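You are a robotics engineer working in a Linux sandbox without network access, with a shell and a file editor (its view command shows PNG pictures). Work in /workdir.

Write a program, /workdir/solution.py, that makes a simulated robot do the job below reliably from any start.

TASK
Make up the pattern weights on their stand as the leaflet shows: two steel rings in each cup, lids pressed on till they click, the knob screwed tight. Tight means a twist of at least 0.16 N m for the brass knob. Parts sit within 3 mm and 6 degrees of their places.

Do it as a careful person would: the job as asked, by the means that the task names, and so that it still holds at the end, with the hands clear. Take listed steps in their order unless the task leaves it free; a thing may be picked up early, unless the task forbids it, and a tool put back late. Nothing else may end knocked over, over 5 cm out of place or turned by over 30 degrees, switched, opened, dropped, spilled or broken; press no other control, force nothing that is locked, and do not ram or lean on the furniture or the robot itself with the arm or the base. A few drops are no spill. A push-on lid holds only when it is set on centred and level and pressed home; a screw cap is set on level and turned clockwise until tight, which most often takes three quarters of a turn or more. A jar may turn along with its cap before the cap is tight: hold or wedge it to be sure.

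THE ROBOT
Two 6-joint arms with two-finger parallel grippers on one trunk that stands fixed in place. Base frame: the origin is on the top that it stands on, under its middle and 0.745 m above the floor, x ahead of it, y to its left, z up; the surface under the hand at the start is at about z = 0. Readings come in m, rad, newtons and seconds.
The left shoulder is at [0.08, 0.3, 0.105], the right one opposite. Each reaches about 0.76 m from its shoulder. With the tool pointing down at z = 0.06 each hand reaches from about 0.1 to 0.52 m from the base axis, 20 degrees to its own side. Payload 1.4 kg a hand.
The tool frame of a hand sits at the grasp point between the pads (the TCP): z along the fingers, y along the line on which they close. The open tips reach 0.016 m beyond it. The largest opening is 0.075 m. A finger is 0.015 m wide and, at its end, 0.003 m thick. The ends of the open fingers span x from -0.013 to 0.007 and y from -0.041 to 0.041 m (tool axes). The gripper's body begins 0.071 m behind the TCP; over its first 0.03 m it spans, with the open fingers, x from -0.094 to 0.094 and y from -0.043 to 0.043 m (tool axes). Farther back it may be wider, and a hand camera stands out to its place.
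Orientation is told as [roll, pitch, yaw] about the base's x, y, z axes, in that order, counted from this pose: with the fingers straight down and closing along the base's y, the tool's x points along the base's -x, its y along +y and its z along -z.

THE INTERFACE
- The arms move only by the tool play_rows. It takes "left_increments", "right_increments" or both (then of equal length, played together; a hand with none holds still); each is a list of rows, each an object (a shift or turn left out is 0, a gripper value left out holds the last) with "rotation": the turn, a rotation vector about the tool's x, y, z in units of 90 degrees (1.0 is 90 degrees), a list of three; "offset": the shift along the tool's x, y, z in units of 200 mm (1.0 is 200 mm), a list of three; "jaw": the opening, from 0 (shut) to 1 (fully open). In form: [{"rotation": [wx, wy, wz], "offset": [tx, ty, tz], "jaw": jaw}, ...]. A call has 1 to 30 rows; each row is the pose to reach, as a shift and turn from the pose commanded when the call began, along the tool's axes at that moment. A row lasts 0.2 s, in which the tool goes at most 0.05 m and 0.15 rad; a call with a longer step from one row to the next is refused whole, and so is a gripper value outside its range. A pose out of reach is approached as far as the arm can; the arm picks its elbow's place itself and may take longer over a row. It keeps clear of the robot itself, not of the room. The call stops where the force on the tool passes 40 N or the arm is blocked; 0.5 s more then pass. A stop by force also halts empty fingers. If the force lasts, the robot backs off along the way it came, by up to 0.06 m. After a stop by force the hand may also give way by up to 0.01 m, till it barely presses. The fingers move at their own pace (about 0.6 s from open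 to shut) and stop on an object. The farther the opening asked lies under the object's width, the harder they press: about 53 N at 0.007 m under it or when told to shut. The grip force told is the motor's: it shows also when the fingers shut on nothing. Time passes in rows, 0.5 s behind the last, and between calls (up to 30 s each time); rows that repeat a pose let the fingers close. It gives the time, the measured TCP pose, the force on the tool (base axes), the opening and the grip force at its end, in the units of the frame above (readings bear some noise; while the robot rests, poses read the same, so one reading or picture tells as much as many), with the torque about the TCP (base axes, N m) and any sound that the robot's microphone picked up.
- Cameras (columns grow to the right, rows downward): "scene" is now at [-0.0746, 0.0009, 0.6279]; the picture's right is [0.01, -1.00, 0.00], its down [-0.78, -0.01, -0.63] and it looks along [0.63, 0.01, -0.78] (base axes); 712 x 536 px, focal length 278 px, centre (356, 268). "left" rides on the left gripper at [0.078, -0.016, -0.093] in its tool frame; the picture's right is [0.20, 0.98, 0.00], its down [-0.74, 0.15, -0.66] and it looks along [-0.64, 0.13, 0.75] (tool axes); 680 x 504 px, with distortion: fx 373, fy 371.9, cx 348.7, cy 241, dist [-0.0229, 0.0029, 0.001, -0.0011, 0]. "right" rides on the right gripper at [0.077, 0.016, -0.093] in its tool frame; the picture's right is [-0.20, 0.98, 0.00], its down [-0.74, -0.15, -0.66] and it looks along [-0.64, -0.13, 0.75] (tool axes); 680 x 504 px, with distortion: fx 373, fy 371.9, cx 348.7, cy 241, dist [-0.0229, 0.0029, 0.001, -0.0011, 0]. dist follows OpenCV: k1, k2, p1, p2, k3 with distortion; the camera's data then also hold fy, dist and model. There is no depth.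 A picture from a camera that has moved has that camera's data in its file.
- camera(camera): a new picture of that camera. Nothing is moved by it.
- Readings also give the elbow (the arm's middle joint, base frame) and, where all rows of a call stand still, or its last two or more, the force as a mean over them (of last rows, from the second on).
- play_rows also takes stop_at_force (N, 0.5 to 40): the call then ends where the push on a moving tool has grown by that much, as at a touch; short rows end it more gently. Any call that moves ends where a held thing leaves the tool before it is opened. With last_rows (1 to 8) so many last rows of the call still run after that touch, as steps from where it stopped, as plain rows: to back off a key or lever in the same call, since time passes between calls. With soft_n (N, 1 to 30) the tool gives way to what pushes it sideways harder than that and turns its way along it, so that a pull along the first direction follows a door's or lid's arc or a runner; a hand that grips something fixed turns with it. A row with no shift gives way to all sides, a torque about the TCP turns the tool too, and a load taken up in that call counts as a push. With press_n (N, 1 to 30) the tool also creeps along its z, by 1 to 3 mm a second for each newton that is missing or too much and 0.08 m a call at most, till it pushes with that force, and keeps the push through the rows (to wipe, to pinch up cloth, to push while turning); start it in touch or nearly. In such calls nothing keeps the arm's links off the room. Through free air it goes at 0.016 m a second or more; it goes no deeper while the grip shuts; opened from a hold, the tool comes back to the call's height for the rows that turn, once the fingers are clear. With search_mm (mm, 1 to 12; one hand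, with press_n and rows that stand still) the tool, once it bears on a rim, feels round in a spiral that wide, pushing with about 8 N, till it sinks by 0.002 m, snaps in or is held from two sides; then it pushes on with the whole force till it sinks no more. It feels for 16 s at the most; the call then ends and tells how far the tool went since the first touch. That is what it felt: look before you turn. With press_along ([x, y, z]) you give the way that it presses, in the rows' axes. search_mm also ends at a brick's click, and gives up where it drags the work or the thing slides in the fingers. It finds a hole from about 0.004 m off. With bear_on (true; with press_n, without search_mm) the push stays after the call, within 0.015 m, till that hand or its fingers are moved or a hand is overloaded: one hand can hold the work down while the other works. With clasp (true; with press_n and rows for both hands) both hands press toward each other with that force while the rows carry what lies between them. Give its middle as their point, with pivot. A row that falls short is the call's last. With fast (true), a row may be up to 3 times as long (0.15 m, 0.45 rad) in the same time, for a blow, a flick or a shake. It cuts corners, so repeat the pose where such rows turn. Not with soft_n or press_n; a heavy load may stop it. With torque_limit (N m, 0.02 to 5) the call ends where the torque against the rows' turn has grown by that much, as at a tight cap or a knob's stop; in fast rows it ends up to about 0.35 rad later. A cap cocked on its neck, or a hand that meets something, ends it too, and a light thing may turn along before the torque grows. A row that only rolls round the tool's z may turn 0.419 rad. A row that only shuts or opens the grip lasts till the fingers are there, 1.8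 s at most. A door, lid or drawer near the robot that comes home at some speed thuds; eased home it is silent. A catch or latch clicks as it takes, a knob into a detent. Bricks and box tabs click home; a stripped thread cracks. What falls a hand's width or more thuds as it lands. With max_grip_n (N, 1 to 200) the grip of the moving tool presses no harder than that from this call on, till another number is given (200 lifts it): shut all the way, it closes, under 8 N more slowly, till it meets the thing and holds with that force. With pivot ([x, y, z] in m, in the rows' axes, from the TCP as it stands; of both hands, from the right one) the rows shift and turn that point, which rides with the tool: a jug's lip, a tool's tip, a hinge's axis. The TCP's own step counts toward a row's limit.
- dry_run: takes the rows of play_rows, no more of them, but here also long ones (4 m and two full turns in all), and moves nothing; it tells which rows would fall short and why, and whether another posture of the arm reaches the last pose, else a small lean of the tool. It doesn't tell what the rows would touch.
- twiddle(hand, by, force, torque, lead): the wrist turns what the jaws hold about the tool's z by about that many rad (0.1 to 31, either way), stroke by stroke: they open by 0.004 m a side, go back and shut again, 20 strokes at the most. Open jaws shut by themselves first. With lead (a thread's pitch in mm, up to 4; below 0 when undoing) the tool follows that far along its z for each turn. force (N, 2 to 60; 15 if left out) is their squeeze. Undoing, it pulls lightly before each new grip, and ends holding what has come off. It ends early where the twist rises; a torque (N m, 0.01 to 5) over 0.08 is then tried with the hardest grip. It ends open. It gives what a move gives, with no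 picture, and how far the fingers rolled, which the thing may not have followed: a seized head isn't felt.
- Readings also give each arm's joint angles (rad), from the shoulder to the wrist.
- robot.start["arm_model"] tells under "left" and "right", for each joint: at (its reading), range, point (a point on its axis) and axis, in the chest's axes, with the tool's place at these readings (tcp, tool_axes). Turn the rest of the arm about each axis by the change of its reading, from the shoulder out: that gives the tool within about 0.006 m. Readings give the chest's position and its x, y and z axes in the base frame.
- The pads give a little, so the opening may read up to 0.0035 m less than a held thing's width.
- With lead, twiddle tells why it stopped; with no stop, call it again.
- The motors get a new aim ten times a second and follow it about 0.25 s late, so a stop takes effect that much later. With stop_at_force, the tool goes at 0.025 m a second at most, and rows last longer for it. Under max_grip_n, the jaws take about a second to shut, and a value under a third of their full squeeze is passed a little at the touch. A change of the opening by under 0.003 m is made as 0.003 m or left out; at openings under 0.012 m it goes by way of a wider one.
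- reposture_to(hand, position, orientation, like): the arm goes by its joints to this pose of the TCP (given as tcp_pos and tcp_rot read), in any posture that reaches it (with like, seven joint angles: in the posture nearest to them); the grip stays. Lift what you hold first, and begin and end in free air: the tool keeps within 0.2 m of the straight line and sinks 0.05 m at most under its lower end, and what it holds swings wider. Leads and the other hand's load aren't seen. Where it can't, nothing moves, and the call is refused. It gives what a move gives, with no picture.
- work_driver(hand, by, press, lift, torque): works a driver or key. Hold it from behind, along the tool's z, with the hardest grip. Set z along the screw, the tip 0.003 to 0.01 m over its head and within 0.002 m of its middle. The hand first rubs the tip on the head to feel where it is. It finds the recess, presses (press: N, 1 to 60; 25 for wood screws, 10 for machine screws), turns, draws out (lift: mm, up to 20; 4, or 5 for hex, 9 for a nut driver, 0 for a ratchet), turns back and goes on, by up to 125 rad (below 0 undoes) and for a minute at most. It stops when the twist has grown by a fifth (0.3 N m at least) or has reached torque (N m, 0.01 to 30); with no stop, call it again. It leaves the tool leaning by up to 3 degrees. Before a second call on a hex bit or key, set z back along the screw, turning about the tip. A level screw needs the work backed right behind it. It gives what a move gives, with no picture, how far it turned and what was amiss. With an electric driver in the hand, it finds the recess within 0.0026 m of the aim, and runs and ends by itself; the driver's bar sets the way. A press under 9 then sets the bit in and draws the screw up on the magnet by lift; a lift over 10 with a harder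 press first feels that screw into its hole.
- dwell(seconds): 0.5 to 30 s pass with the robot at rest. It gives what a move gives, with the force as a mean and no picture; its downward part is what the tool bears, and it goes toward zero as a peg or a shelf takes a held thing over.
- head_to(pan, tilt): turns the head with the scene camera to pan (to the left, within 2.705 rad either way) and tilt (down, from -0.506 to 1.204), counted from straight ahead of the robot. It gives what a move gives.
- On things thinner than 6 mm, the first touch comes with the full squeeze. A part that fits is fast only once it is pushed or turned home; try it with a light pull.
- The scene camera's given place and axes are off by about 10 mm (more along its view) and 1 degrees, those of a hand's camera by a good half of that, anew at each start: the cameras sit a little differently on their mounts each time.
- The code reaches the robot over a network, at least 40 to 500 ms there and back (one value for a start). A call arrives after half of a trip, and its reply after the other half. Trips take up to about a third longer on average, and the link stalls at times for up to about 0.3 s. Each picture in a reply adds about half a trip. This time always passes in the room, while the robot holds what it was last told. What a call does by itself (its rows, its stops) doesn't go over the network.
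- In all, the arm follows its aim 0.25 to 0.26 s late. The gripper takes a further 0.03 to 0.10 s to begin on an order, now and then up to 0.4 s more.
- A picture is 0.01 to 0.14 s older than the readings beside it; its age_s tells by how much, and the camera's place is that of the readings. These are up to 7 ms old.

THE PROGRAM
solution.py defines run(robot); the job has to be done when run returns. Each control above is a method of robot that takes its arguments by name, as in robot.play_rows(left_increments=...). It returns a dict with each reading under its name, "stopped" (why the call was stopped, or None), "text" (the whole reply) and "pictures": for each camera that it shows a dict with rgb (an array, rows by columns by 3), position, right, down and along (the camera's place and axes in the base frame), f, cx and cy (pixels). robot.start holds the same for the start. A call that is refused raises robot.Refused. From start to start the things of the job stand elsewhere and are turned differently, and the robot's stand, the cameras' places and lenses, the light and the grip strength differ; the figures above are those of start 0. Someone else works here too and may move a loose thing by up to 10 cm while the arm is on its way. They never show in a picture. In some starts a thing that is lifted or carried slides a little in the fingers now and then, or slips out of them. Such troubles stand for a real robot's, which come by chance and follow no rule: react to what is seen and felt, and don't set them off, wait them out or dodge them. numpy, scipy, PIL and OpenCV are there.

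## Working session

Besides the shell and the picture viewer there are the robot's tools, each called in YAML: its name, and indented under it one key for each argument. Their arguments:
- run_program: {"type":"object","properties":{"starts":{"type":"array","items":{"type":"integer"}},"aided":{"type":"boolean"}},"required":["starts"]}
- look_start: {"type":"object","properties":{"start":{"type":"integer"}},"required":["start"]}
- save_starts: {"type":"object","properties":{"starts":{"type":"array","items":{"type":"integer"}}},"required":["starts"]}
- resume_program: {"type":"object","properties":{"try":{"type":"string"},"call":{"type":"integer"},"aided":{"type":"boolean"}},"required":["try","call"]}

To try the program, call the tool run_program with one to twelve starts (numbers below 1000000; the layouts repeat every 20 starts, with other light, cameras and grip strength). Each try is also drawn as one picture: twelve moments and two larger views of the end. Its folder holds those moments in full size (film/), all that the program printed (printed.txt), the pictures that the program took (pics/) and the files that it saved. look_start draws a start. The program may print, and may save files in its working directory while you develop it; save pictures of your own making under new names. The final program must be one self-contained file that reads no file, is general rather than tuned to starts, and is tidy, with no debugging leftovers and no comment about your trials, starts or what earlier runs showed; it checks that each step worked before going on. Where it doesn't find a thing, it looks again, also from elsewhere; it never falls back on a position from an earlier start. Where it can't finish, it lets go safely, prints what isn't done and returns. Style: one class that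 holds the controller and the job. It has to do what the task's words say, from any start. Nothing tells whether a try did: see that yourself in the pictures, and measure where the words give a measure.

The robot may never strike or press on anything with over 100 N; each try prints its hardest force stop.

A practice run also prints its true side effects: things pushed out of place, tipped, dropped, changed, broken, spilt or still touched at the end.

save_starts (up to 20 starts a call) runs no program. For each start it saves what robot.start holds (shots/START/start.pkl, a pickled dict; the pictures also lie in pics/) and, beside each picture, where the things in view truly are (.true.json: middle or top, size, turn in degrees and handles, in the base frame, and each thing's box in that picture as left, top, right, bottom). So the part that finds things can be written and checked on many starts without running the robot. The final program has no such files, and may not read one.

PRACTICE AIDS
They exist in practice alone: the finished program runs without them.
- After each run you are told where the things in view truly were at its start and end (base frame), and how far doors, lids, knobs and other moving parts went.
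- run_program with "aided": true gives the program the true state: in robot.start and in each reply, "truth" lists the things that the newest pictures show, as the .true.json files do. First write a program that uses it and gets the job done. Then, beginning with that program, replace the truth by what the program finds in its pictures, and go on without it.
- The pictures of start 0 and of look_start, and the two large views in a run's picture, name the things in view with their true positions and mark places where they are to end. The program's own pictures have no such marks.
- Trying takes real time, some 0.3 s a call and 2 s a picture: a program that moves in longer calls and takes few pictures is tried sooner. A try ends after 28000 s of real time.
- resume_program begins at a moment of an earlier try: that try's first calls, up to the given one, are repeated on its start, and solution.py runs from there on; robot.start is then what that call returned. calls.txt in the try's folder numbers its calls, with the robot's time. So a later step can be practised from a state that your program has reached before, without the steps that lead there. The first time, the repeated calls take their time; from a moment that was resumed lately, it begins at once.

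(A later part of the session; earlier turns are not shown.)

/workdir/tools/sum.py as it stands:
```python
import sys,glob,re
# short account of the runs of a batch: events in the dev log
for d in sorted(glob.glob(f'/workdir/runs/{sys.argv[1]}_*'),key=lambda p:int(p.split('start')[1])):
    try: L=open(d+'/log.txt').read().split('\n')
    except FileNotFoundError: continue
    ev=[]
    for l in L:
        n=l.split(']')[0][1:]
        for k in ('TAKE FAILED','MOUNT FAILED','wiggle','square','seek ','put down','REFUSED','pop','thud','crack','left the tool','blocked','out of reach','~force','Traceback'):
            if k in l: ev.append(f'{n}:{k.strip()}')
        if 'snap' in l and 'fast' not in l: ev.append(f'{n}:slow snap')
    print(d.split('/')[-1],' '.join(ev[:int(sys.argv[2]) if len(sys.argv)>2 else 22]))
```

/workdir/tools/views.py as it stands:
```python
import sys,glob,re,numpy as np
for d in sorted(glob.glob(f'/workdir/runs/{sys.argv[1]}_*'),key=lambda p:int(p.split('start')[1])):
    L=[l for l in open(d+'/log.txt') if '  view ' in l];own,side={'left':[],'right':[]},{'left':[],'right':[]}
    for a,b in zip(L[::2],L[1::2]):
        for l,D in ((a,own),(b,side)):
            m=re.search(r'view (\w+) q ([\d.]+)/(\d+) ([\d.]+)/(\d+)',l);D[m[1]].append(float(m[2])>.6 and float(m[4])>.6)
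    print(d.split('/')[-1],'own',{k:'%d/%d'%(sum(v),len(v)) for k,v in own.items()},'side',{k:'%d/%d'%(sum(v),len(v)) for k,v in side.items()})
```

run_program:
  starts: [180,185,195,198,193,188,175,178,171,174]
  aided: true

```text
start 180: the program ran to its end; ended at 1601 s after 604 calls; force stops 0; side effects: none; picture: runs/069_start180/film.png
truly, at the start (base frame, m): weight stand middle [0.395, 0.078, 0.083], turned -102.0 degrees; weight cup middle [0.3, 0.301, 0.018], turned -101.0 degrees; steel ring middle [0.324, -0.131, 0.009], turned -91.0 degrees; steel ring middle [0.419, -0.133, 0.009], turned -91.0 degrees; weight cup middle [0.333, 0.482, 0.018], turned -101.0 degrees; steel ring middle [0.323, -0.203, 0.009], turned -91.0 degrees; steel ring middle [0.418, -0.205, 0.009], turned -91.0 degrees; weight cup middle [0.316, 0.391, 0.018], turned -101.0 degrees; steel ring middle [0.322, -0.275, 0.009], turned -91.0 degrees; steel ring middle [0.417, -0.277, 0.009], turned -91.0 degrees; ring pincushion middle [0.415, -0.346, 0.018], turned -91.0 degrees; weight lid middle [0.415, 0.373, 0.012], turned -101.0 degrees; weight lid middle [0.398, 0.282, 0.012], turned -101.0 degrees; weight lid middle [0.431, 0.463, 0.012], turned -101.0 degrees; brass knob middle [0.32, -0.344, 0.015], turned -91.0 degrees; ring tray middle [0.372, -0.237, 0.007], turned -91.0 degrees
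truly, at the end (base frame, m): weight stand middle [0.394, 0.078, 0.083], turned -102.0 degrees; weight cup middle [0.395, 0.078, 0.037], turned -163.0 degrees; weight cup middle [0.395, 0.078, 0.072], turned -163.0 degrees; weight cup middle [0.395, 0.078, 0.106], turned -163.0 degrees; ring pincushion middle [0.395, 0.078, 0.14], turned -33.0 degrees; weight lid middle [0.395, 0.078, 0.052], turned -162.0 degrees; weight lid middle [0.395, 0.078, 0.086], turned -102.0 degrees; weight lid middle [0.395, 0.078, 0.121], turned -164.0 degrees; brass knob middle [0.394, 0.078, 0.165], turned -33.0 degrees; cup tray middle [0.365, 0.382, 0.007], turned -101.0 degrees; ring tray middle [0.372, -0.237, 0.007], turned -91.0 degrees

start 185: the program ran to its end; ended at 1630 s after 583 calls; force stops 0; side effects: none; picture: runs/069_start185/film.png
truly, at the start (base frame, m): weight stand middle [0.387, 0.086, 0.083], turned -78.0 degrees; weight cup middle [0.294, 0.295, 0.018], turned -82.0 degrees; steel ring middle [0.282, -0.138, 0.009], turned -80.0 degrees; steel ring middle [0.375, -0.121, 0.009], turned -80.0 degrees; steel ring middle [0.295, -0.209, 0.009], turned -80.0 degrees; steel ring middle [0.388, -0.191, 0.009], turned -80.0 degrees; weight cup middle [0.282, 0.386, 0.018], turned -82.0 degrees; steel ring middle [0.308, -0.279, 0.009], turned -80.0 degrees; steel ring middle [0.401, -0.262, 0.009], turned -80.0 degrees; ring pincushion middle [0.414, -0.33, 0.018], turned -80.0 degrees; weight lid middle [0.381, 0.4, 0.012], turned -82.0 degrees; weight lid middle [0.393, 0.308, 0.012], turned -82.0 degrees; weight lid middle [0.368, 0.491, 0.012], turned -82.0 degrees; brass knob middle [0.32, -0.347, 0.015], turned -80.0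 degrees; ring tray middle [0.35, -0.232, 0.007], turned -80.0 degrees; cup tray middle [0.331, 0.393, 0.007], turned -82.0 degrees
truly, at the end (base frame, m): weight stand middle [0.387, 0.086, 0.083], turned -78.0 degrees; weight cup middle [0.387, 0.086, 0.037], turned -79.0 degrees; weight cup middle [0.386, 0.086, 0.072], turned 161.0 degrees; weight cup middle [0.387, 0.085, 0.106], turned 161.0 degrees; ring pincushion middle [0.387, 0.085, 0.14], turned -25.0 degrees; weight lid middle [0.387, 0.086, 0.052], turned -139.0 degrees; weight lid middle [0.386, 0.086, 0.086], turned -139.0 degrees; weight lid middle [0.387, 0.085, 0.121], turned -139.0 degrees; brass knob middle [0.387, 0.086, 0.165], turned -24.0 degrees; cup tray middle [0.331, 0.393, 0.007], turned -82.0 degrees; ring tray middle [0.35, -0.232, 0.007], turned -80.0 degrees

start 195: the program ran to its end; ended at 1867 s after 625 calls; force stops 0; side effects: none; picture: runs/069_start195/film.png
truly, at the start (base frame, m): weight stand middle [0.378, 0.081, 0.083], turned -93.0 degrees; weight cup middle [0.298, 0.271, 0.018], turned -91.0 degrees; steel ring middle [0.272, -0.144, 0.009], turned -71.0 degrees; steel ring middle [0.362, -0.113, 0.009], turned -71.0 degrees; weight cup middle [0.302, 0.455, 0.018], turned -91.0 degrees; steel ring middle [0.295, -0.212, 0.009], turned -71.0 degrees; steel ring middle [0.385, -0.182, 0.009], turned -71.0 degrees; weight cup middle [0.3, 0.363, 0.018], turned -91.0 degrees; steel ring middle [0.319, -0.281, 0.009], turned -71.0 degrees; steel ring middle [0.409, -0.25, 0.009], turned -71.0 degrees; ring pincushion middle [0.431, -0.315, 0.018], turned -71.0 degrees; weight lid middle [0.4, 0.362, 0.012], turned -91.0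 degrees; weight lid middle [0.398, 0.27, 0.012], turned -91.0 degrees; weight lid middle [0.402, 0.454, 0.012], turned -91.0 degrees; brass knob middle [0.341, -0.346, 0.015], turned -71.0 degrees; cup tray middle [0.35, 0.363, 0.007], turned -91.0 degrees
truly, at the end (base frame, m): weight stand middle [0.378, 0.081, 0.083], turned -93.0 degrees; weight cup middle [0.378, 0.082, 0.037], turned -153.0 degrees; weight cup middle [0.377, 0.082, 0.072], turned 148.0 degrees; weight cup middle [0.379, 0.081, 0.106], turned 147.0 degrees; ring pincushion middle [0.379, 0.081, 0.14], turned 2.0 degrees; weight lid middle [0.378, 0.082, 0.052], turned -152.0 degrees; weight lid middle [0.377, 0.082, 0.086], turned -152.0 degrees; weight lid middle [0.379, 0.081, 0.121], turned -153.0 degrees; brass knob middle [0.378, 0.081, 0.165], turned -13.0 degrees; cup tray middle [0.35, 0.363, 0.007], turned -91.0 degrees; ring tray middle [0.353, -0.227, 0.007], turned -71.0 degrees

start 198: the program ran to its end; ended at 1672 s after 602 calls; force stops 0; side effects: none; picture: runs/069_start198/film.png
truly, at the start (base frame, m): weight stand middle [0.389, 0.074, 0.083], turned -53.0 degrees; weight cup middle [0.279, 0.291, 0.018], turned -97.0 degrees; steel ring middle [0.286, -0.142, 0.009], turned -83.0 degrees; steel ring middle [0.38, -0.13, 0.009], turned -83.0 degrees; weight cup middle [0.3, 0.474, 0.018], turned -97.0 degrees; steel ring middle [0.295, -0.214, 0.009], turned -83.0 degrees; steel ring middle [0.389, -0.201, 0.009], turned -83.0 degrees; weight cup middle [0.29, 0.382, 0.018], turned -97.0 degrees; steel ring middle [0.304, -0.285, 0.009], turned -83.0 degrees; steel ring middle [0.399, -0.273, 0.009], turned -83.0 degrees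; ring pincushion middle [0.407, -0.341, 0.018], turned -83.0 degrees; weight lid middle [0.389, 0.371, 0.012], turned -97.0 degrees; weight lid middle [0.378, 0.279, 0.012], turned -97.0 degrees; weight lid middle [0.399, 0.462, 0.012], turned -97.0 degrees; brass knob middle [0.313, -0.353, 0.015], turned -83.0 degrees; ring tray middle [0.349, -0.24, 0.007], turned -83.0 degrees
truly, at the end (base frame, m): weight stand middle [0.389, 0.073, 0.083], turned -54.0 degrees; weight cup middle [0.389, 0.074, 0.037], turned -174.0 degrees; weight cup middle [0.389, 0.074, 0.072], turned -174.0 degrees; weight cup middle [0.389, 0.074, 0.106], turned -114.0 degrees; ring pincushion middle [0.389, 0.074, 0.14], turned -28.0 degrees; weight lid middle [0.389, 0.074, 0.052], turned -174.0 degrees; weight lid middle [0.389, 0.074, 0.086], turned -114.0 degrees; weight lid middle [0.389, 0.074, 0.121], turned -174.0 degrees; brass knob middle [0.389, 0.073, 0.165], turned -24.0 degrees; cup tray middle [0.339, 0.376, 0.007], turned -97.0 degrees; ring tray middle [0.349, -0.24, 0.007], turned -83.0 degrees

start 193: the program ran to its end; ended at 1781 s after 616 calls; force stops 0; side effects: none; picture: runs/069_start193/film.png
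truly, at the start (base frame, m): weight stand middle [0.341, 0.146, 0.083], turned -94.0 degrees; weight cup middle [0.302, 0.33, 0.018], turned -93.0 degrees; steel ring middle [0.32, -0.053, 0.009], turned -101.0 degrees; steel ring middle [0.414, -0.071, 0.009], turned -101.0 degrees; steel ring middle [0.307, -0.124, 0.009], turned -101.0 degrees; steel ring middle [0.4, -0.142, 0.009], turned -101.0 degrees; weight cup middle [0.307, 0.422, 0.018], turned -93.0 degrees; steel ring middle [0.293, -0.195, 0.009], turned -101.0 degrees; steel ring middle [0.387, -0.212, 0.009], turned -101.0 degrees; ring pincushion middle [0.374, -0.28, 0.018], turned -101.0 degrees; weight lid middle [0.407, 0.417, 0.012], turned -93.0 degrees; weight lid middle [0.402, 0.325, 0.012], turned -93.0 degrees; weight lid middle [0.411, 0.509, 0.012], turned -93.0 degrees; brass knob middle [0.281, -0.262, 0.015], turned -101.0 degrees; cup tray middle [0.357, 0.419, 0.007], turned -93.0 degrees; ring tray middle [0.35, -0.166, 0.007], turned -101.0 degrees
truly, at the end (base frame, m): weight stand middle [0.341, 0.146, 0.083], turned -94.0 degrees; weight cup middle [0.342, 0.146, 0.037], turned -154.0 degrees; weight cup middle [0.342, 0.146, 0.072], turned -154.0 degrees; weight cup middle [0.341, 0.146, 0.106], turned -94.0 degrees; ring pincushion middle [0.341, 0.145, 0.14], turned -45.0 degrees; weight lid middle [0.342, 0.146, 0.052], turned -154.0 degrees; weight lid middle [0.342, 0.146, 0.086], turned -94.0 degrees; weight lid middle [0.341, 0.146, 0.121], turned -154.0 degrees; brass knob middle [0.341, 0.146, 0.165], turned -25.0 degrees; cup tray middle [0.357, 0.419, 0.007], turned -93.0 degrees; ring tray middle [0.35, -0.166, 0.007], turned -101.0 degrees

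start 188: the program ran to its end; ended at 2306 s after 747 calls; force stops 0; side effects: none; picture: runs/069_start188/film.png
truly, at the start (base frame, m): weight stand middle [0.388, 0.019, 0.083], turned -105.0 degrees; weight cup middle [0.343, 0.237, 0.018], turned -79.0 degrees; steel ring middle [0.298, -0.173, 0.009], turned -92.0 degrees; steel ring middle [0.393, -0.176, 0.009], turned -92.0 degrees; weight cup middle [0.307, 0.417, 0.018], turned -79.0 degrees; steel ring middle [0.295, -0.244, 0.009], turned -92.0 degrees; steel ring middle [0.39, -0.248, 0.009], turned -92.0 degrees; weight cup middle [0.325, 0.327, 0.018], turned -79.0 degrees; steel ring middle [0.292, -0.316, 0.009], turned -92.0 degrees; steel ring middle [0.387, -0.32, 0.009], turned -92.0 degrees; ring pincushion middle [0.385, -0.389, 0.018], turned -92.0 degrees; weight lid middle [0.423, 0.347, 0.012], turned -79.0 degrees; weight lid middle [0.441, 0.256, 0.012], turned -79.0 degrees; weight lid middle [0.405, 0.437, 0.012], turned -79.0 degrees; brass knob middle [0.29, -0.385, 0.015], turned -92.0 degrees; cup tray middle [0.374, 0.337, 0.007], turned -79.0 degrees
truly, at the end (base frame, m): weight stand middle [0.388, 0.019, 0.083], turned -105.0 degrees; weight cup middle [0.388, 0.018, 0.037], turned -105.0 degrees; weight cup middle [0.388, 0.019, 0.072], turned -105.0 degrees; weight cup middle [0.388, 0.019, 0.106], turned -105.0 degrees; ring pincushion middle [0.388, 0.019, 0.14], turned -15.0 degrees; weight lid middle [0.388, 0.018, 0.052], turned -105.0 degrees; weight lid middle [0.388, 0.019, 0.086], turned -105.0 degrees; weight lid middle [0.388, 0.019, 0.121], turned -105.0 degrees; brass knob middle [0.388, 0.019, 0.165], turned -18.0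 degrees; cup tray middle [0.374, 0.337, 0.007], turned -79.0 degrees; ring tray middle [0.344, -0.279, 0.007], turned -92.0 degrees

start 175: the program ran to its end; ended at 1714 s after 604 calls; force stops 0; side effects: none; picture: runs/069_start175/film.png
truly, at the start (base frame, m): weight stand middle [0.378, 0.081, 0.083], turned -93.0 degrees; weight cup middle [0.298, 0.271, 0.018], turned -91.0 degrees; steel ring middle [0.272, -0.144, 0.009], turned -71.0 degrees; steel ring middle [0.362, -0.113, 0.009], turned -71.0 degrees; weight cup middle [0.302, 0.455, 0.018], turned -91.0 degrees; steel ring middle [0.295, -0.212, 0.009], turned -71.0 degrees; steel ring middle [0.385, -0.182, 0.009], turned -71.0 degrees; weight cup middle [0.3, 0.363, 0.018], turned -91.0 degrees; steel ring middle [0.319, -0.281, 0.009], turned -71.0 degrees; steel ring middle [0.409, -0.25, 0.009], turned -71.0 degrees; ring pincushion middle [0.431, -0.315, 0.018], turned -71.0 degrees; weight lid middle [0.4, 0.362, 0.012], turned -91.0 degrees; weight lid middle [0.398, 0.27, 0.012], turned -91.0 degrees; weight lid middle [0.402, 0.454, 0.012], turned -91.0 degrees; brass knob middle [0.341, -0.346, 0.015], turned -71.0 degrees; cup tray middle [0.35, 0.363, 0.007], turned -91.0 degrees
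truly, at the end (base frame, m): weight stand middle [0.378, 0.081, 0.083], turned -93.0 degrees; weight cup middle [0.378, 0.082, 0.037], turned -94.0 degrees; weight cup middle [0.378, 0.082, 0.072], turned 147.0 degrees; weight cup middle [0.378, 0.081, 0.106], turned 147.0 degrees; ring pincushion middle [0.378, 0.081, 0.14], turned -17.0 degrees; weight lid middle [0.378, 0.082, 0.052], turned -154.0 degrees; weight lid middle [0.378, 0.082, 0.086], turned -153.0 degrees; weight lid middle [0.378, 0.081, 0.121], turned -153.0 degrees; brass knob middle [0.378, 0.081, 0.165], turned -12.0 degrees; cup tray middle [0.35, 0.363, 0.007], turned -91.0 degrees; ring tray middle [0.353, -0.227, 0.007], turned -71.0 degrees

start 178: the program ran to its end; ended at 1516 s after 549 calls; force stops 0; side effects: none; picture: runs/069_start178/film.png
truly, at the start (base frame, m): weight stand middle [0.389, 0.074, 0.083], turned -53.0 degrees; weight cup middle [0.279, 0.291, 0.018], turned -97.0 degrees; steel ring middle [0.286, -0.142, 0.009], turned -83.0 degrees; steel ring middle [0.38, -0.13, 0.009], turned -83.0 degrees; steel ring middle [0.295, -0.214, 0.009], turned -83.0 degrees; steel ring middle [0.389, -0.201, 0.009], turned -83.0 degrees; weight cup middle [0.29, 0.382, 0.018], turned -97.0 degrees; steel ring middle [0.304, -0.285, 0.009], turned -83.0 degrees; steel ring middle [0.399, -0.273, 0.009], turned -83.0 degrees; ring pincushion middle [0.407, -0.341, 0.018], turned -83.0 degrees; weight lid middle [0.389, 0.371, 0.012], turned -97.0 degrees; weight lid middle [0.378, 0.279, 0.012], turned -97.0 degrees; weight lid middle [0.399, 0.462, 0.012], turned -97.0 degrees; brass knob middle [0.313, -0.353, 0.015], turned -83.0 degrees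; ring tray middle [0.349, -0.24, 0.007], turned -83.0 degrees; cup tray middle [0.339, 0.376, 0.007], turned -97.0 degrees
truly, at the end (base frame, m): weight stand middle [0.389, 0.074, 0.083], turned -53.0 degrees; weight cup middle [0.389, 0.075, 0.037], turned -172.0 degrees; weight cup middle [0.389, 0.075, 0.072], turned -172.0 degrees; weight cup middle [0.389, 0.074, 0.106], turned -113.0 degrees; ring pincushion middle [0.39, 0.074, 0.14], turned -24.0 degrees; weight lid middle [0.389, 0.075, 0.052], turned -172.0 degrees; weight lid middle [0.389, 0.075, 0.086], turned -111.0 degrees; weight lid middle [0.389, 0.074, 0.121], turned -172.0 degrees; brass knob middle [0.389, 0.074, 0.165], turned -22.0 degrees; cup tray middle [0.339, 0.376, 0.007], turned -97.0 degrees; ring tray middle [0.349, -0.24, 0.007], turned -83.0 degrees

start 171: the program ran to its end; ended at 1655 s after 608 calls; force stops 0; side effects: none; picture: runs/069_start171/film.png
truly, at the start (base frame, m): weight stand middle [0.351, -0.041, 0.083], turned -90.0 degrees; weight cup middle [0.309, 0.153, 0.018], turned -78.0 degrees; steel ring middle [0.29, -0.207, 0.009], turned -87.0 degrees; steel ring middle [0.385, -0.202, 0.009], turned -87.0 degrees; weight cup middle [0.272, 0.333, 0.018], turned -78.0 degrees; steel ring middle [0.293, -0.278, 0.009], turned -87.0 degrees; steel ring middle [0.388, -0.274, 0.009], turned -87.0 degrees; weight cup middle [0.29, 0.243, 0.018], turned -78.0 degrees; steel ring middle [0.297, -0.35, 0.009], turned -87.0 degrees; steel ring middle [0.392, -0.346, 0.009], turned -87.0 degrees; ring pincushion middle [0.395, -0.415, 0.018], turned -87.0 degrees; weight lid middle [0.388, 0.264, 0.012], turned -78.0 degrees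; weight lid middle [0.407, 0.173, 0.012], turned -78.0 degrees; weight lid middle [0.369, 0.354, 0.012], turned -78.0 degrees; brass knob middle [0.3, -0.419, 0.015], turned -87.0 degrees; ring tray middle [0.345, -0.309, 0.007], turned -87.0 degrees
truly, at the end (base frame, m): weight stand middle [0.351, -0.041, 0.083], turned -90.0 degrees; weight cup middle [0.352, -0.041, 0.037], turned -91.0 degrees; weight cup middle [0.351, -0.041, 0.072], turned -90.0 degrees; weight cup middle [0.35, -0.041, 0.106], turned -150.0 degrees; ring pincushion middle [0.351, -0.041, 0.14], turned -27.0 degrees; weight lid middle [0.352, -0.041, 0.052], turned -152.0 degrees; weight lid middle [0.351, -0.041, 0.086], turned -151.0 degrees; weight lid middle [0.35, -0.041, 0.121], turned -149.0 degrees; brass knob middle [0.351, -0.041, 0.165], turned -20.0 degrees; ring tray middle [0.345, -0.309, 0.007], turned -87.0 degrees; cup tray middle [0.339, 0.253, 0.007], turned -78.0 degrees

start 174: the program ran to its end; ended at 1608 s after 567 calls; force stops 0; side effects: none; picture: runs/069_start174/film.png
truly, at the start (base frame, m): weight stand middle [0.328, -0.024, 0.083], turned -74.0 degrees; weight cup middle [0.258, 0.169, 0.018], turned -93.0 degrees; steel ring middle [0.274, -0.22, 0.009], turned -94.0 degrees; steel ring middle [0.369, -0.226, 0.009], turned -94.0 degrees; weight cup middle [0.266, 0.353, 0.018], turned -93.0 degrees; steel ring middle [0.27, -0.292, 0.009], turned -94.0 degrees; steel ring middle [0.365, -0.298, 0.009], turned -94.0 degrees; weight cup middle [0.262, 0.261, 0.018], turned -93.0 degrees; steel ring middle [0.265, -0.364, 0.009], turned -94.0 degrees; steel ring middle [0.36, -0.37, 0.009], turned -94.0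 degrees; ring pincushion middle [0.356, -0.438, 0.018], turned -94.0 degrees; weight lid middle [0.362, 0.256, 0.012], turned -93.0 degrees; weight lid middle [0.358, 0.164, 0.012], turned -93.0 degrees; weight lid middle [0.366, 0.348, 0.012], turned -93.0 degrees; ring tray middle [0.318, -0.328, 0.007], turned -94.0 degrees; cup tray middle [0.312, 0.258, 0.007], turned -93.0 degrees
truly, at the end (base frame, m): weight stand middle [0.328, -0.024, 0.083], turned -74.0 degrees; weight cup middle [0.328, -0.024, 0.037], turned -135.0 degrees; weight cup middle [0.328, -0.024, 0.072], turned 165.0 degrees; weight cup middle [0.327, -0.023, 0.106], turned -74.0 degrees; ring pincushion middle [0.328, -0.025, 0.14], turned -23.0 degrees; weight lid middle [0.328, -0.024, 0.052], turned -135.0 degrees; weight lid middle [0.328, -0.024, 0.086], turned -135.0 degrees; weight lid middle [0.327, -0.023, 0.121], turned -134.0 degrees; brass knob middle [0.328, -0.024, 0.165], turned 5.0 degrees; ring tray middle [0.318, -0.328, 0.007], turned -94.0 degrees; cup tray middle [0.312, 0.258, 0.007], turned -93.0 degrees
```

```bash
cd /workdir && python3 tools/sum.py 069; grep -l -E "leant|would meet" runs/069*/log.txt; python3 tools/views.py 069 | head -60
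```

```text
069_start171 188:wiggle 332:wiggle
069_start174 159:wiggle
069_start175 119:left the tool 119:TAKE FAILED 123:seek 240:left the tool 240:MOUNT FAILED 243:seek
069_start178 
069_start180 286:TAKE FAILED 289:seek
069_start185 348:wiggle
069_start188 48:seek 143:wiggle 164:TAKE FAILED 167:seek 206:out of reach 207:out of reach 442:square 560:wiggle
069_start193 67:wiggle 312:wiggle
069_start195 50:TAKE FAILED 54:seek 245:left the tool 245:MOUNT FAILED 248:seek
069_start198 451:wiggle 590:left the tool
runs/069_start188/log.txt
069_start171 own {'left': '10/10', 'right': '10/10'} side {'left': '10/10', 'right': '8/10'}
069_start174 own {'left': '8/8', 'right': '8/8'} side {'left': '8/8', 'right': '7/8'}
069_start175 own {'left': '6/6', 'right': '8/8'} side {'left': '7/8', 'right': '6/6'}
069_start178 own {'left': '6/6', 'right': '8/8'} side {'left': '8/8', 'right': '6/6'}
069_start180 own {'left': '6/6', 'right': '8/8'} side {'left': '8/8', 'right': '6/6'}
069_start185 own {'left': '6/6', 'right': '8/8'} side {'left': '8/8', 'right': '6/6'}
069_start188 own {'left': '7/7', 'right': '8/8'} side {'left': '8/8', 'right': '5/7'}
069_start193 own {'left': '6/6', 'right': '15/15'} side {'left': '15/15', 'right': '5/6'}
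069_start195 own {'left': '6/6', 'right': '10/10'} side {'left': '10/10', 'right': '6/6'}
069_start198 own {'left': '6/6', 'right': '8/8'} side {'left': '8/8', 'right': '6/6'}
```

```bash
cd /workdir && cat src/a.py
```

```text
"""Make up the pattern weights on their stand.

The hand cameras calibrate both arms on the things of the job. Each part is then found by its
colour and outline, taken level with the fingers leaning forward, and threaded onto the rod.
Poses are 4 x 4 matrices; lengths are in metres and angles in radians unless noted.
"""
from functools import partial
from itertools import islice, product
from types import SimpleNamespace

import cv2
import numpy as np
from scipy.spatial.transform import Rotation

MM = 0.001
UP = np.array([0.0, 0.0, 1.0])
SIXTH = np.pi / 3
FINGERS_DOWN = np.diag([-1.0, 1.0, -1.0])
MAP_STEP = 0.002

TRAY_FLOOR, BASE_TOP, ROD_TOP = 0.005, 0.0235, 0.165
CUP_HEIGHT, CUP_DEPTH = 0.027, 0.0232
FULL_OPENING = 0.075
FINGERTIP = np.array([6.4, 0.0, 16.5]) * MM          # the lowest corner of the leaning pads
JOINTS = [0, 1, 3, 4, 5, 6]
RAISED = np.array([-0.27, 1.68, 1.13, 1.57, 0.0])   # joints 2 to 6 with the hand high and near
SHORT_OF_MAST = 1.55                                 # how far inward joint 1 may turn in that posture
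TRAIL = np.array([5, 9, 12, 12, 9, 7]) * 1e-3        # how far friction keeps a joint behind
STIFFNESS = np.array([80, 80, 80, 10, 10, 10])       # of the joints, in N m per radian
# An arm's errors: joint offsets, a shift of the whole, the camera's seat and the joints' play.
OFFSETS, SHIFT, SEAT, PLAY = slice(0, 6), slice(6, 9), slice(9, 15), slice(15, 21)
USUAL_ERRORS = np.r_[np.zeros(15), 0.002, 0.0004, 0.0002, 0.0004, 0.0008, 0.0004]
ERROR_SPREAD = np.r_[[0.01] * 3, [0.06] * 3, [0.015] * 3, [0.005] * 3, [0.007] * 3, 0.001, [0.0004] * 5]
VIEW_SPREAD = np.array([0.0002] * 3 + [0.001] * 3)
ROOT_PLATE = 0.053                                   # behind the TCP; the rod's top has to stay off it
MAP_CERTAINTY = np.diag(np.array([0.0015, 0.0015, 0.001]) ** -2)
PUSH = 28                                            # on a lid, in newtons
PULSE = (0.07, 0.55, 1, 1, 1, 0.55, 0.2, 0)          # the shares of that push, row by row
GAP = 0.007                                          # between an open finger and the part
HOVER = 0.012                                        # of a part over the rod while it is aimed
LEANING = 0.12                                       # the tilt from which a part is not taken to lie flat
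FIRM_GRIP = 45                                       # in newtons
KNOB_PINCH = 0.1605                                  # height of the fingertips that turn the knob
FREE_RUN = 10 * np.pi                                # of the knob, to just short of the pincushion
KNOB_GRIP = 56                                       # in newtons; it slips before the thread is harmed
TIGHT = 0.38                                         # in N m: the twist asked for and the stack's drag
# The mast that bears the scene camera: a point on its axis, its direction, and its radius with a margin.
MAST_FOOT, MAST_LEAN, MAST_RADIUS = np.array([0.03, 0, 0]), np.array([-0.447, 0, 0.894]), 0.045
# Balls (tool frame: x, y, z, radius) around the fingers, the body's plate, the wrist and the camera.
HAND_BALLS = np.array([[0, 0, 5, 42], [-20, 0, -40, 55], [-44, 0, -85, 75], [-44, 0, -167, 70],
                       [85, 0, -102, 32]]) * MM
WRIST_BALLS = np.vstack([HAND_BALLS, np.array([-44, 0, -140, 110]) * MM])
CAMERA_BALLS = np.array([[85, 0, -102, 19]]) * MM
BODY_BALLS = np.vstack([CAMERA_BALLS, np.array(list(product((-80, -45, -10), (-35, 0, 35), [-80], [22]))) * MM])
FINGER_BALLS = np.array([[0, 1, 11, 6], [-4, 2, -2, 8], [-18, 2, -8, 8], [-3, 7, -24, 10], [-32, 5, -26, 10]]) * MM


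# ---------------------------------------------------------------- geometry

def pose(position=(0, 0, 0), turn=(0, 0, 0)):
    result = np.eye(4)
    result[:3, :3] = cv2.Rodrigues(np.array(turn, float))[0]
    result[:3, 3] = position
    return result


def upright(position, yaw=0.0):
    return pose(position, yaw * UP)


def apply(frame, points):
    return np.asarray(points) @ frame[:3, :3].T + frame[:3, 3]


def twist(step, pivot):
    """The motion that turns by step[3:] about the pivot and shifts by step[:3]."""
    return pose(pivot + step[:3], step[3:]) @ pose(-pivot)


def twist_basis(pivot):
    """Maps a small twist about the pivot to the same twist about the origin."""
    basis = np.eye(6)
    basis[:3, 3:] = np.cross(pivot, np.eye(3)).T
    return basis


def turn_between(start, end):
    return Rotation.from_matrix(end[:3, :3] @ start[:3, :3].T).as_rotvec()


def glide(start, end, pace, turn_pace):
    """Poses that lead straight from start to end, in steps no longer than the paces."""
    step = np.r_[end[:3, 3] - start[:3, 3], turn_between(start, end)]
    count = int(max(np.linalg.norm(step[:3]) / pace, np.linalg.norm(step[3:]) / turn_pace)) + 1
    return [twist(step * share, start[:3, 3]) @ start for share in np.arange(1, count + 1) / count]


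def yaw_of(frame):
    return np.arctan2(frame[1, 0], frame[0, 0])


def tilt_of(frame):
    return np.arccos(min(frame[2, 2], 1.0))


def resting(place, position):
    """A part turned as at the place, but at this position, and quite level unless it leans."""
    return pose(position - place[:3, 3]) @ place if tilt_of(place) > LEANING else upright(position, yaw_of(place))


def wrap(angle, period=2 * np.pi):
    return (angle + period / 2) % period - period / 2


def toward(heading):
    return np.array([np.cos(heading), np.sin(heading), 0.0])


def hand_pose(position, pitch, heading, roll=0.0):
    """Tool pose with the fingers leaning by pitch from the vertical toward the heading."""
    result = pose(position)
    result[:3, :3] = Rotation.from_euler('xyz', [roll, -pitch, heading]).as_matrix() @ FINGERS_DOWN
    return result


def axes_pose(position, axes):
    result = pose(position)
    result[:3, :3] = Rotation.from_matrix(np.transpose(axes)).as_matrix()
    return result


# ---------------------------------------------------------------- shapes (given in mm)

def loop(radius, height, sides=48):
    """Corners of a regular polygon with the given inner radius and a flat facing along x."""
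    angles = (np.arange(sides) + 0.5) * 2 * np.pi / sides
    corner = radius / np.cos(np.pi / sides)
    return MM * np.c_[corner * np.cos(angles), corner * np.sin(angles), np.full(sides, height)]


def lathe(profile, sides=48):
    return np.vstack([loop(radius, height, sides) for radius, height in profile])


def slab(inset, height):
    """Outline of the stand's base, a rectangle with round corners."""
    corner = loop(CORNER - inset, height, 24)
    return corner + np.sign(corner) * [95 - CORNER, 64.7 - CORNER, 0] * MM


def shape(solids=(), creases=(), rims=(), lines=()):
    """Convex solids give silhouettes; creases show on the near side, rims from above."""
    return SimpleNamespace(solids=solids, creases=creases, rims=rims, lines=lines)


def stand_shape(covered_to):
    rod = lathe([(4.95, min(covered_to / MM, 150)), (4.95, 151), (4, 153)], 24)
    stud = lathe([(3, 153), (3, 164), (2, 165)], 24)
    base = np.vstack([slab(0, 0), slab(0, 21.8)])
    return shape([base, rod, stud], [slab(0.3, 21.7)])


def finger_shape(opening, mirror):
    return shape(lines=[(np.array(edge) * MM + [0, side * opening / 2, 0]) * [1, mirror, 1]
                        for side, *edge in FINGER_EDGES])


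CORNER = 10
RING = shape([lathe([(22.3, 0.3), (22.3, 6.8), (21.95, 7.55)])], [loop(21.95, 7.55)], [loop(6, 8)])
CUP = shape([lathe([(27.6, 0), (28, 0.7), (28, 26.4)], 6)], [loop(28, 26.4, 6)], [loop(24.3, 27.05, 6)])
LID = shape([lathe([(28, 5.6), (28, 12.05)], 6)], [loop(28, 12.05, 6)], [loop(5.3, 13.1)])
HELD_LID = shape(LID.solids, LID.creases + [loop(23, 0, 6)], LID.rims)
CUSHION = shape([lathe([(25.3, 0), (27.9, 13.5), (27.3, 17.5), (25.2, 21), (22, 23.5), (18, 24.5)])])
KNOB = shape([lathe([(12, 0), (14, 1), (14, 15.6), (12.3, 18.3), (7, 19.6)])])
UPTURNED_KNOB = shape([KNOB.solids[0] * [1, 1, -1] + 19.6 * MM * UP], rims=[loop(3, 19.6)])
LYING_KNOB = shape([lathe([(12, -9.7), (13.8, -8), (13.8, 8), (12, 9.7)])[:, [0, 2, 1]] + 13.6 * MM * UP])


def part_kind(model, hue, side, width, height, pinch, sinks=0.0, period=None):
    """A part is held with the fingertips pinch above its underside, and sinks into the one below.

    One that is not round looks the same again after a turn by its period.
    """
    return SimpleNamespace(shape=model, hue=hue, side=side, width=width * MM, height=height * MM,
                           pinch=pinch * MM, sinks=sinks * MM, period=period,
                           radius=width * MM * (0.58 if period else 0.5))


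COLOURS = {'white': 'grey', 'wooden': 'wood', 'purple': 'purple'}
KINDS = {
    **{f'{colour} cup': part_kind(CUP, hue, 'left', 56, 27, 16, period=SIXTH)
       for colour, hue in COLOURS.items()},
    **{f'{colour} lid': part_kind(LID, hue, 'left', 56, 13.2, 5, 5.5, period=SIXTH)
       for colour, hue in COLOURS.items()},
    'ring': part_kind(RING, 'grey', 'right', 45, 8, 0),
    'pincushion': part_kind(CUSHION, 'red', 'right', 56, 25, 10),
    'knob': part_kind(KNOB, 'brass', 'right', 28, 20, 5),
    'upturned knob': part_kind(UPTURNED_KNOB, 'brass', 'right', 28, 20, 5),
    'lying knob': part_kind(LYING_KNOB, 'brass', 'right', 28, 27, 8, period=np.pi),
}

STEPS = [step for colour in COLOURS for step in (f'{colour} cup', 'ring', 'ring', f'{colour} lid')]
STEPS += ['pincushion', 'knob']

FINGER_EDGES = [(1, (6.46, 23.81, -50.38), (6.41, 3.97, -2.48)),
                (1, (6.27, 6.78, -6.03), (6.19, 3.53, 12.88)),
                (1, (-49.17, 2.3, -33.02), (-2.72, -0.46, 19.61)),
                (-1, (-47.03, -1.99, -30.39), (-10.75, 0.28, 10.33)),
                (-1, (-2.36, 0.05, 16.37), (1.53, -0.07, 16.59)),
                (-1, (6.65, -21.73, -45.78), (6.35, -4.5, -3.95)),
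                (-1, (6.38, -6.74, -7.59), (6.32, -2.92, 14.05))]
FINGER_SOLIDS = [MM * np.array(corners) for corners in (
    [(6.4, 0, 16.6), (-6, 0, 16.6), (6.4, 3, 16.6), (6.4, 7.8, -11.6), (-31, 0, -11.6),
     (6.4, 0, -11.6)],
    [(6.4, 7.8, -11.6), (-31, 0, -11.6), (6.4, 0, -11.6), (6.4, 26, -54), (-50, 0, -33),
     (-62, 0, -66), (6.4, 0, -66), (6.4, 27, -66)])]

# Edges are sought in brightness and, with more weight, in two colour differences.
CONTRAST = np.float32([[0.5, 0.5, 0.5], [0.9, -1.8, 0.9], [0.9, 0, -0.9]]).T
NO_FIT = SimpleNamespace(place=np.eye(4), quality=0.0, count=0, matches=[])

# Hues as (R + B - 2 G, R - B) of the logarithms, counted from the green of the table.
HUES = {'green': (-0.03, -0.03), 'grey': (0.2, 0.0), 'wood': (0.115, 0.465),
        'purple': (0.76, -0.09), 'red': (0.89, 0.68), 'brass': (-0.31, 0.77)}


# ---------------------------------------------------------------- pictures

def make_view(picture):
    """Frees a picture of distortion and prepares it for the search of edges and colours."""
    focal = np.array([picture['f'], picture.get('fy', picture['f'])])
    centre = np.array([picture['cx'], picture['cy']])
    lens = np.array([[focal[0], 0, centre[0]], [0, focal[1], centre[1]], [0, 0, 1]])
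    image = picture['rgb'].astype(np.float32)
    grid = cv2.initUndistortRectifyMap(lens, np.array(picture.get('dist', [0] * 5), float), None,
                                       lens, image.shape[1::-1], cv2.CV_32FC1)
    image = cv2.remap(image, *grid, cv2.INTER_CUBIC, borderMode=cv2.BORDER_REPLICATE)
    image = cv2.GaussianBlur(np.clip(image, 0, 255), (0, 0), 0.7)
    camera = axes_pose(picture['position'], [picture[k] for k in ('right', 'down', 'along')])
    return SimpleNamespace(image=image, contrast=image @ CONTRAST, focal=focal, centre=centre,
                           camera=camera, slopes=None, hidden=np.zeros(image.shape[:2], bool))


def project(view, points):
    local = apply(np.linalg.inv(view.camera), points)
    return local[..., :2] / np.maximum(local[..., 2:], 0.005) * view.focal + view.centre


def in_sight(view, pixels, margin=3):
    height, width = view.hidden.shape
    column, row = np.moveaxis(pixels.round().astype(int), -1, 0)
    inside = (column >= margin) & (column < width - margin) & (row >= margin) & (row < height - margin)
    return inside & ~view.hidden[row.clip(0, height - 1), column.clip(0, width - 1)]


def cover(view, solids, margin=2):
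    """The pixels that the convex solids cover, with a margin."""
    mask = np.zeros(view.hidden.shape, np.uint8)
    for solid in solids:
        cv2.fillConvexPoly(mask, cv2.convexHull(project(view, solid).round().astype(np.int32)), 1)
    return cv2.dilate(mask, np.ones((2 * margin + 1,) * 2)) > 0


def without(view, mask):
    """The same view, but no edge is sought under the mask."""
    return SimpleNamespace(**{**vars(view), 'hidden': view.hidden | mask, 'slopes': None})


def sample(image, pixels):
    pixels = pixels.astype(np.float32)
    return cv2.remap(image, pixels[..., 0], pixels[..., 1], cv2.INTER_LINEAR,
                     borderMode=cv2.BORDER_REPLICATE)


def outline(view, model, place, spacing=4.0):
    """Points on the visible edges of a shape (in its own frame), their pixels and normals."""
    eye = apply(np.linalg.inv(place), view.camera[:3, 3])
    edges = [np.array(line)[None] for line in model.lines]
    for solid in model.solids:
        order = cv2.convexHull(project(view, apply(place, solid)).astype(np.float32), returnPoints=False)
        edges.append(np.stack([solid[order[:, 0]], solid[np.roll(order[:, 0], -1)]], 1))
    for whole, loops in ((False, model.creases), (True, model.rims)):
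        for corners in loops:
            if eye[2] > corners[0, 2]:
                sides = np.stack([corners, np.roll(corners, -1, 0)], 1)
                outward = np.cross(sides[:, 1] - sides[:, 0], UP)
                edges.append(sides[whole | (np.sum(outward * (eye - corners), 1) > 0)])
    if not edges:
        return np.zeros((0, 3)), np.zeros((0, 2)), np.zeros((0, 2))
    edges = np.concatenate(edges)
    ends = project(view, apply(place, edges))
    runs = ends[:, 1] - ends[:, 0]
    lengths = np.linalg.norm(runs, axis=1).clip(1e-6, 1500)
    reach = np.cumsum(lengths)
    marks = np.arange(spacing / 2, reach[-1], spacing)
    index = np.searchsorted(reach, marks)
    share = 1 - (reach[index] - marks) / lengths[index]
    points = edges[index, 0] + (edges[index, 1] - edges[index, 0]) * share[:, None]
    pixels = project(view, apply(place, points))
    normals = runs[index, ::-1] * [-1, 1] / lengths[index, None]
    seen = in_sight(view, pixels)
    return points[seen], pixels[seen], normals[seen]


def match_edges(view, model, place, span):
    """Pairs each outline point with the best edge within span pixels along its normal."""
    points, pixels, normals = outline(view, model, place)
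    if len(points) == 0:
        return None
    steps = np.arange(-span - 1.5, span + 1.6, 0.5)
    colours = sample(view.contrast, pixels[:, None] + normals[:, None] * steps[:, None])
    slope = np.linalg.norm(colours[:, 4:] - colours[:, :-4], axis=2)
    steps = steps[2:-2]
    is_peak = (slope[:, 1:-1] >= slope[:, :-2]) & (slope[:, 1:-1] >= slope[:, 2:])
    merit = is_peak * np.minimum(slope[:, 1:-1], 45) * np.exp(-0.5 * (steps[1:-1] / (0.8 * span)) ** 2)
    best, rows = merit.argmax(1) + 1, np.arange(len(points))
    before, peak, after = (slope[rows, best + k] for k in (-1, 0, 1))
    offset = steps[best] + 0.25 * np.clip((before - after) / np.minimum(before - 2 * peak + after, -1e-6), -2, 2)
    weights = np.clip((peak - 5) / 12, 0, 1) * (merit.max(1) > 0)
    return SimpleNamespace(view=view, points=points, pixels=pixels + normals * offset[:, None],
                           normals=normals, weights=weights)


def edge_errors(match, place):
    """Pixel errors of a match and their derivatives by a twist of the shape about the origin."""
    view, points = match.view, apply(place, match.points)
    local = apply(np.linalg.inv(view.camera), points)
    depth = np.maximum(local[:, 2:], 0.005)
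    errors = np.sum((match.pixels - project(view, points)) * match.normals, 1)
    across = match.normals * view.focal / depth
    slope = np.c_[across, -np.sum(across * local[:, :2] / depth, 1)] @ view.camera[:3, :3].T
    return errors, np.c_[slope, np.cross(points, slope)]


def refine(views, model, guess, spread, spans=(6, 4, 3, 2, 2), pivot=None, start=None):
    """Fits a shape to the edges in the views, given a guess with its spread along its own axes.

    The result holds the place, the share of the outline that lies on edges, and the matches.
    """
    pivot = guess[:3, 3] if pivot is None else pivot
    place, scaled = guess if start is None else start, np.kron(np.eye(2), guess[:3, :3]) * spread
    for span in spans:
        matches = [m for m in (match_edges(view, model, place, span) for view in views) if m]
        if not matches:
            return NO_FIT
        trust = np.concatenate([m.weights for m in matches])
        errors, slopes = map(np.concatenate, zip(*(edge_errors(m, place) for m in matches)))
        moved = apply(place @ np.linalg.inv(guess), pivot)
        so_far = np.linalg.solve(scaled, np.r_[moved - pivot, turn_between(guess, place)])
        slopes, step = slopes @ twist_basis(moved) @ scaled, np.zeros(6)
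        for scale in np.geomspace(0.7 * span, max(0.7, 0.2 * span), 5):
            weights = trust / (1 + ((errors - slopes @ step) / scale) ** 2) ** 2
            certainty = slopes.T @ (slopes * weights[:, None]) + np.eye(6)
            step = np.linalg.solve(certainty, slopes.T @ (weights * errors) - so_far)
        place = twist(scaled @ step, moved) @ place
    on_edge = (np.abs(errors - slopes @ step) < 1.0) & (trust > 0.3)
    for match in matches:
        match.weights, weights = np.split(weights, [len(match.weights)])
    return SimpleNamespace(place=place, quality=on_edge.mean(), count=len(errors), matches=matches,
                           certainty=certainty / np.outer(spread, spread))


def shift_grid(*axes):
    """All sums of steps along the axes, each given as (direction, reach, step)."""
    shifts = np.zeros((1, 3))
    for direction, reach, step in axes:
        steps = np.arange(-round(reach / step), round(reach / step) + 1) * step
        shifts = (shifts[:, None] + np.outer(steps, direction)).reshape(-1, 3)
    return shifts


def search(view, model, places, shifts):
    """For each place, the shifted one that best lays the shape on edges; the best ones first."""
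    if view.slopes is None:
        smooth = cv2.GaussianBlur(view.contrast, (0, 0), 1.5)
        along_x, along_y = cv2.Sobel(smooth, -1, 1, 0) / 8, cv2.Sobel(smooth, -1, 0, 1) / 8
        strengths = np.array([np.linalg.norm(along_x * np.cos(a) + along_y * np.sin(a), axis=2)
                              for a in np.arange(8) * np.pi / 8], np.float32)
        excess = (strengths - np.roll(strengths, 4, 0)).clip(-3, None)
        view.slopes = np.pad(excess / (np.abs(excess) + 5) * ~view.hidden, ((0, 0), (1, 1), (1, 1)))
    found, to_camera = [], np.linalg.inv(view.camera)
    moves = np.float32(shifts @ view.camera[:3, :3])[:, None]
    for place in places:
        points, _, normals = outline(view, model, place, 6.0)
        if len(points) < 6:
            continue
        directions = np.round(np.arctan2(normals[:, 1], normals[:, 0]) / (np.pi / 8)).astype(int) % 8
        local = np.float32(apply(to_camera @ place, points)) + moves
        column, row = ((local[..., k] / np.maximum(local[..., 2], 0.005) * view.focal[k] + view.centre[k] + 1.5)
                       .clip(0, view.slopes.shape[2 - k] - 1).astype(int) for k in (0, 1))
        votes = view.slopes[directions, row, column].mean(1)
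        found.append((votes.max(), pose(shifts[votes.argmax()]) @ place))
    return [place for _, place in sorted(found, key=lambda entry: -entry[0])]


def best_fit(view, model, guess, starts, spread, spans=(4, 3, 2, 2), pivot=None):
    """The fit from several starts that has the most support."""
    fits = [refine([view], model, start if guess is None else guess, spread, spans, pivot, start)
            for start in starts]
    return max(fits, key=support, default=NO_FIT)


def support(fit):
    return fit.count * (fit.quality - 0.55)


def shows_rims(view, model, place):
    """Tells whether the holes and inner rims of a shape lie on edges, as far as they are in view."""
    match = match_edges(view, shape(rims=model.rims), place, 2) if model.rims else None
    return match is None or np.mean((np.abs(edge_errors(match, place)[0]) < 1.3) & (match.weights > 0.3)) > 0.55


def shows_hole(view, place):
    """Tells whether the upper face of a standing knob has the dark hole for the stud."""
    faces = lathe([(0, 19.6), (1.5, 19.6), (3, 19.6)]), loop(8, 19.6)
    middle, around = (sample(view.image, project(view, apply(place, face))[None]).sum(-1) for face in faces)
    return middle.min() < 0.4 * np.median(around)


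def sighted(view, point):
    """A point from one view with its certainty: high across the line of sight, low along it."""
    ray = point - view.camera[:3, 3]
    along = np.outer(ray, ray) / (ray @ ray)
    return point, (np.eye(3) - along) / 0.0005 ** 2 + along / 0.006 ** 2


def blend(*estimates):
    """The likeliest point, given estimates of it as (point, certainty)."""
    return np.linalg.solve(sum(certainty for _, certainty in estimates),
                           sum(certainty @ point for point, certainty in estimates))


def seen_share(view, model, place):
    return in_sight(view, project(view, apply(place, model.solids[0]))).mean()


def faces_camera(view, place):
    ray = view.camera[:3, 3] - place[:3, 3]
    return ray @ place[:3, 2] > 0.4 * np.linalg.norm(ray)


def hue_of(colours):
    red, green, blue = np.moveaxis(np.log(colours + 8), -1, 0)
    return np.stack([red + blue - 2 * green, red - blue], -1)


def table_map(view, height):
    """The view laid out on a level plane: its grid, the hue there, and where it was seen."""
    grid = np.stack(np.meshgrid(np.arange(0.05, 0.66, MAP_STEP), np.arange(-0.68, 0.68, MAP_STEP),
                                [height], indexing='ij'), -1)[:, :, 0]
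    pixels = project(view, grid)
    sight = grid - view.camera[:3, 3]
    steep = -sight[..., 2] > 0.3 * np.linalg.norm(sight, axis=2)
    return grid, hue_of(sample(view.image, pixels.clip(-9, 2000))), in_sight(view, pixels) & steep


def table_green(view):
    """The hue of the table, which is the greenest wide area in view."""
    _, hues, seen = table_map(view, 0.0)
    hues = hues[seen]
    return np.median(hues[hues[:, 0] < np.percentile(hues[:, 0], 60)], 0)


def hue_names(hues, green):
    distances = np.linalg.norm((hues - green)[..., None, :] - np.array(list(HUES.values())), axis=-1)
    return np.array(list(HUES))[distances.argmin(-1)]


def green_around(view, green, kind, place):
    """The share of green beside a part, which tells it from a drawing on the leaflet."""
    pixels = project(view, apply(place, loop(kind.radius / MM + 9, 0)))[None]
    seen = in_sight(view, pixels)
    return np.sum(seen & (hue_names(hue_of(sample(view.image, pixels)), green) == 'green')) / max(seen.sum(), 1)


def disc(radius, size):
    return cv2.circle(np.zeros((size, size), np.float32), (size // 2,) * 2, round(radius / MAP_STEP), 1, -1)


def share_under(pattern, mask, seen):
    """The share of a pattern that the mask fills, for each place of the pattern on the map."""
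    counted, found = (cv2.filter2D(np.float32(layer), -1, np.float32(pattern / pattern.sum()))
                      for layer in (seen, mask & seen))
    return found / np.maximum(counted, 0.6)


def colour_spots(view, green):
    """Round patches that may be parts, as (hue, place, score), the likeliest first."""
    grid, hues, seen = table_map(view, 0.016)
    names, spots = hue_names(hues, green), []
    for hue, radius in {kind.hue: kind.width / 2 for kind in KINDS.values()}.items():
        around = disc(radius + 0.018, 51) - disc(radius + 0.008, 51)
        score = (share_under(disc(radius, 51), names == hue, seen)
                 - 0.6 * share_under(around, names == hue, seen)
                 - 0.4 * share_under(around, names != 'green', seen))
        score = cv2.GaussianBlur(score, (0, 0), 1.5)
        is_top = (score > 0.3) & (score == cv2.dilate(score, disc(0.03, 31).astype(np.uint8)))
        for point, value in zip(grid[is_top], score[is_top]):
            if all(other != hue or flat_distance(point, near) > 0.03 for other, near, _ in spots):
                spots.append((hue, point, value))
    return sorted(spots, key=lambda spot: -spot[2])


def stand_spot(view, green):
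    """Rough place of the stand, from the grey rectangle of its base, with a score up to 1."""
    grid, hues, seen = (layer[::2, ::2] for layer in table_map(view, 0.016))
    grey, best = hue_names(hues, green) == 'grey', (-1.0, None)
    across = 2 * MAP_STEP * np.stack(np.mgrid[-35:36, -35:36], -1)
    for yaw in np.arange(0, np.pi, 0.04):
        beyond = (np.abs(across @ upright(UP, yaw)[:2, :2]) - [0.095, 0.065]).max(2)
        score = (share_under((beyond < 0) & (beyond > -0.02), grey, seen)
                 - share_under((beyond > 0.004) & (beyond < 0.016), grey, seen))
        if score.max() > best[0]:
            best = score.max(), upright(grid.reshape(-1, 3)[score.argmax()] * [1, 1, 0], yaw)
    return best


# ---------------------------------------------------------------- kinematics

def chain(arm, joints):
    """The tool pose at these joint angles and each joint's twist about the origin."""
    frame, points, axes = np.eye(4), [], []
    for point, axis, change in zip(arm.points, arm.axes, joints - arm.zero):
        points.append(apply(frame, point))
        axes.append(frame[:3, :3] @ axis)
        joint = pose(turn=axis * change)
        joint[:3, 3] = point - joint[:3, :3] @ point
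        frame = frame @ joint
    return frame @ arm.tool, np.c_[np.cross(points, axes), axes].T


def tool_pose(arm, joints):
    """Where the tool truly is when the joints read these angles."""
    return pose(arm.errors[SHIFT]) @ chain(arm, joints + arm.errors[OFFSETS])[0]


def camera_pose(arm, joints, trailing):
    """Where the hand camera truly is, and how its pose changes with the arm's errors."""
    tool, screws = chain(arm, joints + arm.errors[OFFSETS] - arm.errors[PLAY] * trailing)
    tool = pose(arm.errors[SHIFT]) @ tool
    camera = tool @ twist(arm.errors[SEAT], arm.mount[:3, 3]) @ arm.mount
    mount = twist_basis(camera[:3, 3]) @ np.kron(np.eye(2), tool[:3, :3])
    return camera, np.c_[screws, np.eye(6, 3), mount, -screws * trailing]


def tip_slopes(arm, joints):
    """How the fingertips shift with each joint."""
    tool, screws = chain(arm, joints)
    return (twist_basis(-apply(tool, FINGERTIP)) @ screws)[:3]


def joint_step(arm, joints, target):
    """A step of the joints toward a pose of the bare chain, and the size of the miss before it."""
    tool, screws = chain(arm, joints)
    miss = np.r_[target[:3, 3] - tool[:3, 3], 0.2 * turn_between(tool, target)]
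    slopes = twist_basis(-tool[:3, 3]) @ screws * [[1], [1], [1], [0.2], [0.2], [0.2]]
    return np.linalg.solve(slopes.T @ slopes + 1e-5 * np.eye(6), slopes.T @ miss), np.linalg.norm(miss)


def solve_joints(arm, target, near=None, margin=0.06):
    """Joint readings that bring the tool truly to the target, or None if it is out of reach."""
    target = pose(-arm.errors[SHIFT]) @ target
    joints = np.r_[bearing(arm, target[:3, 3]) * arm.mirror, RAISED] if near is None else near + arm.errors[OFFSETS]
    for _ in range(30):
        step, miss = joint_step(arm, joints, target)
        if miss < 2e-5:
            joints = joints - arm.errors[OFFSETS]
            free = np.minimum(joints - arm.limits[:, 0], arm.limits[:, 1] - joints)
            return joints if free.min() > margin and joints[2] > 0.4 else None
        joints = joints + step * min(1, 0.4 / np.abs(step).max())
    return None


def bearing(arm, point):
    return np.arctan2(point[1] - arm.points[0][1], point[0] - arm.points[0][0])


def flat_distance(one, other):
    return np.linalg.norm((np.asarray(one) - other)[..., :2], axis=-1)
```

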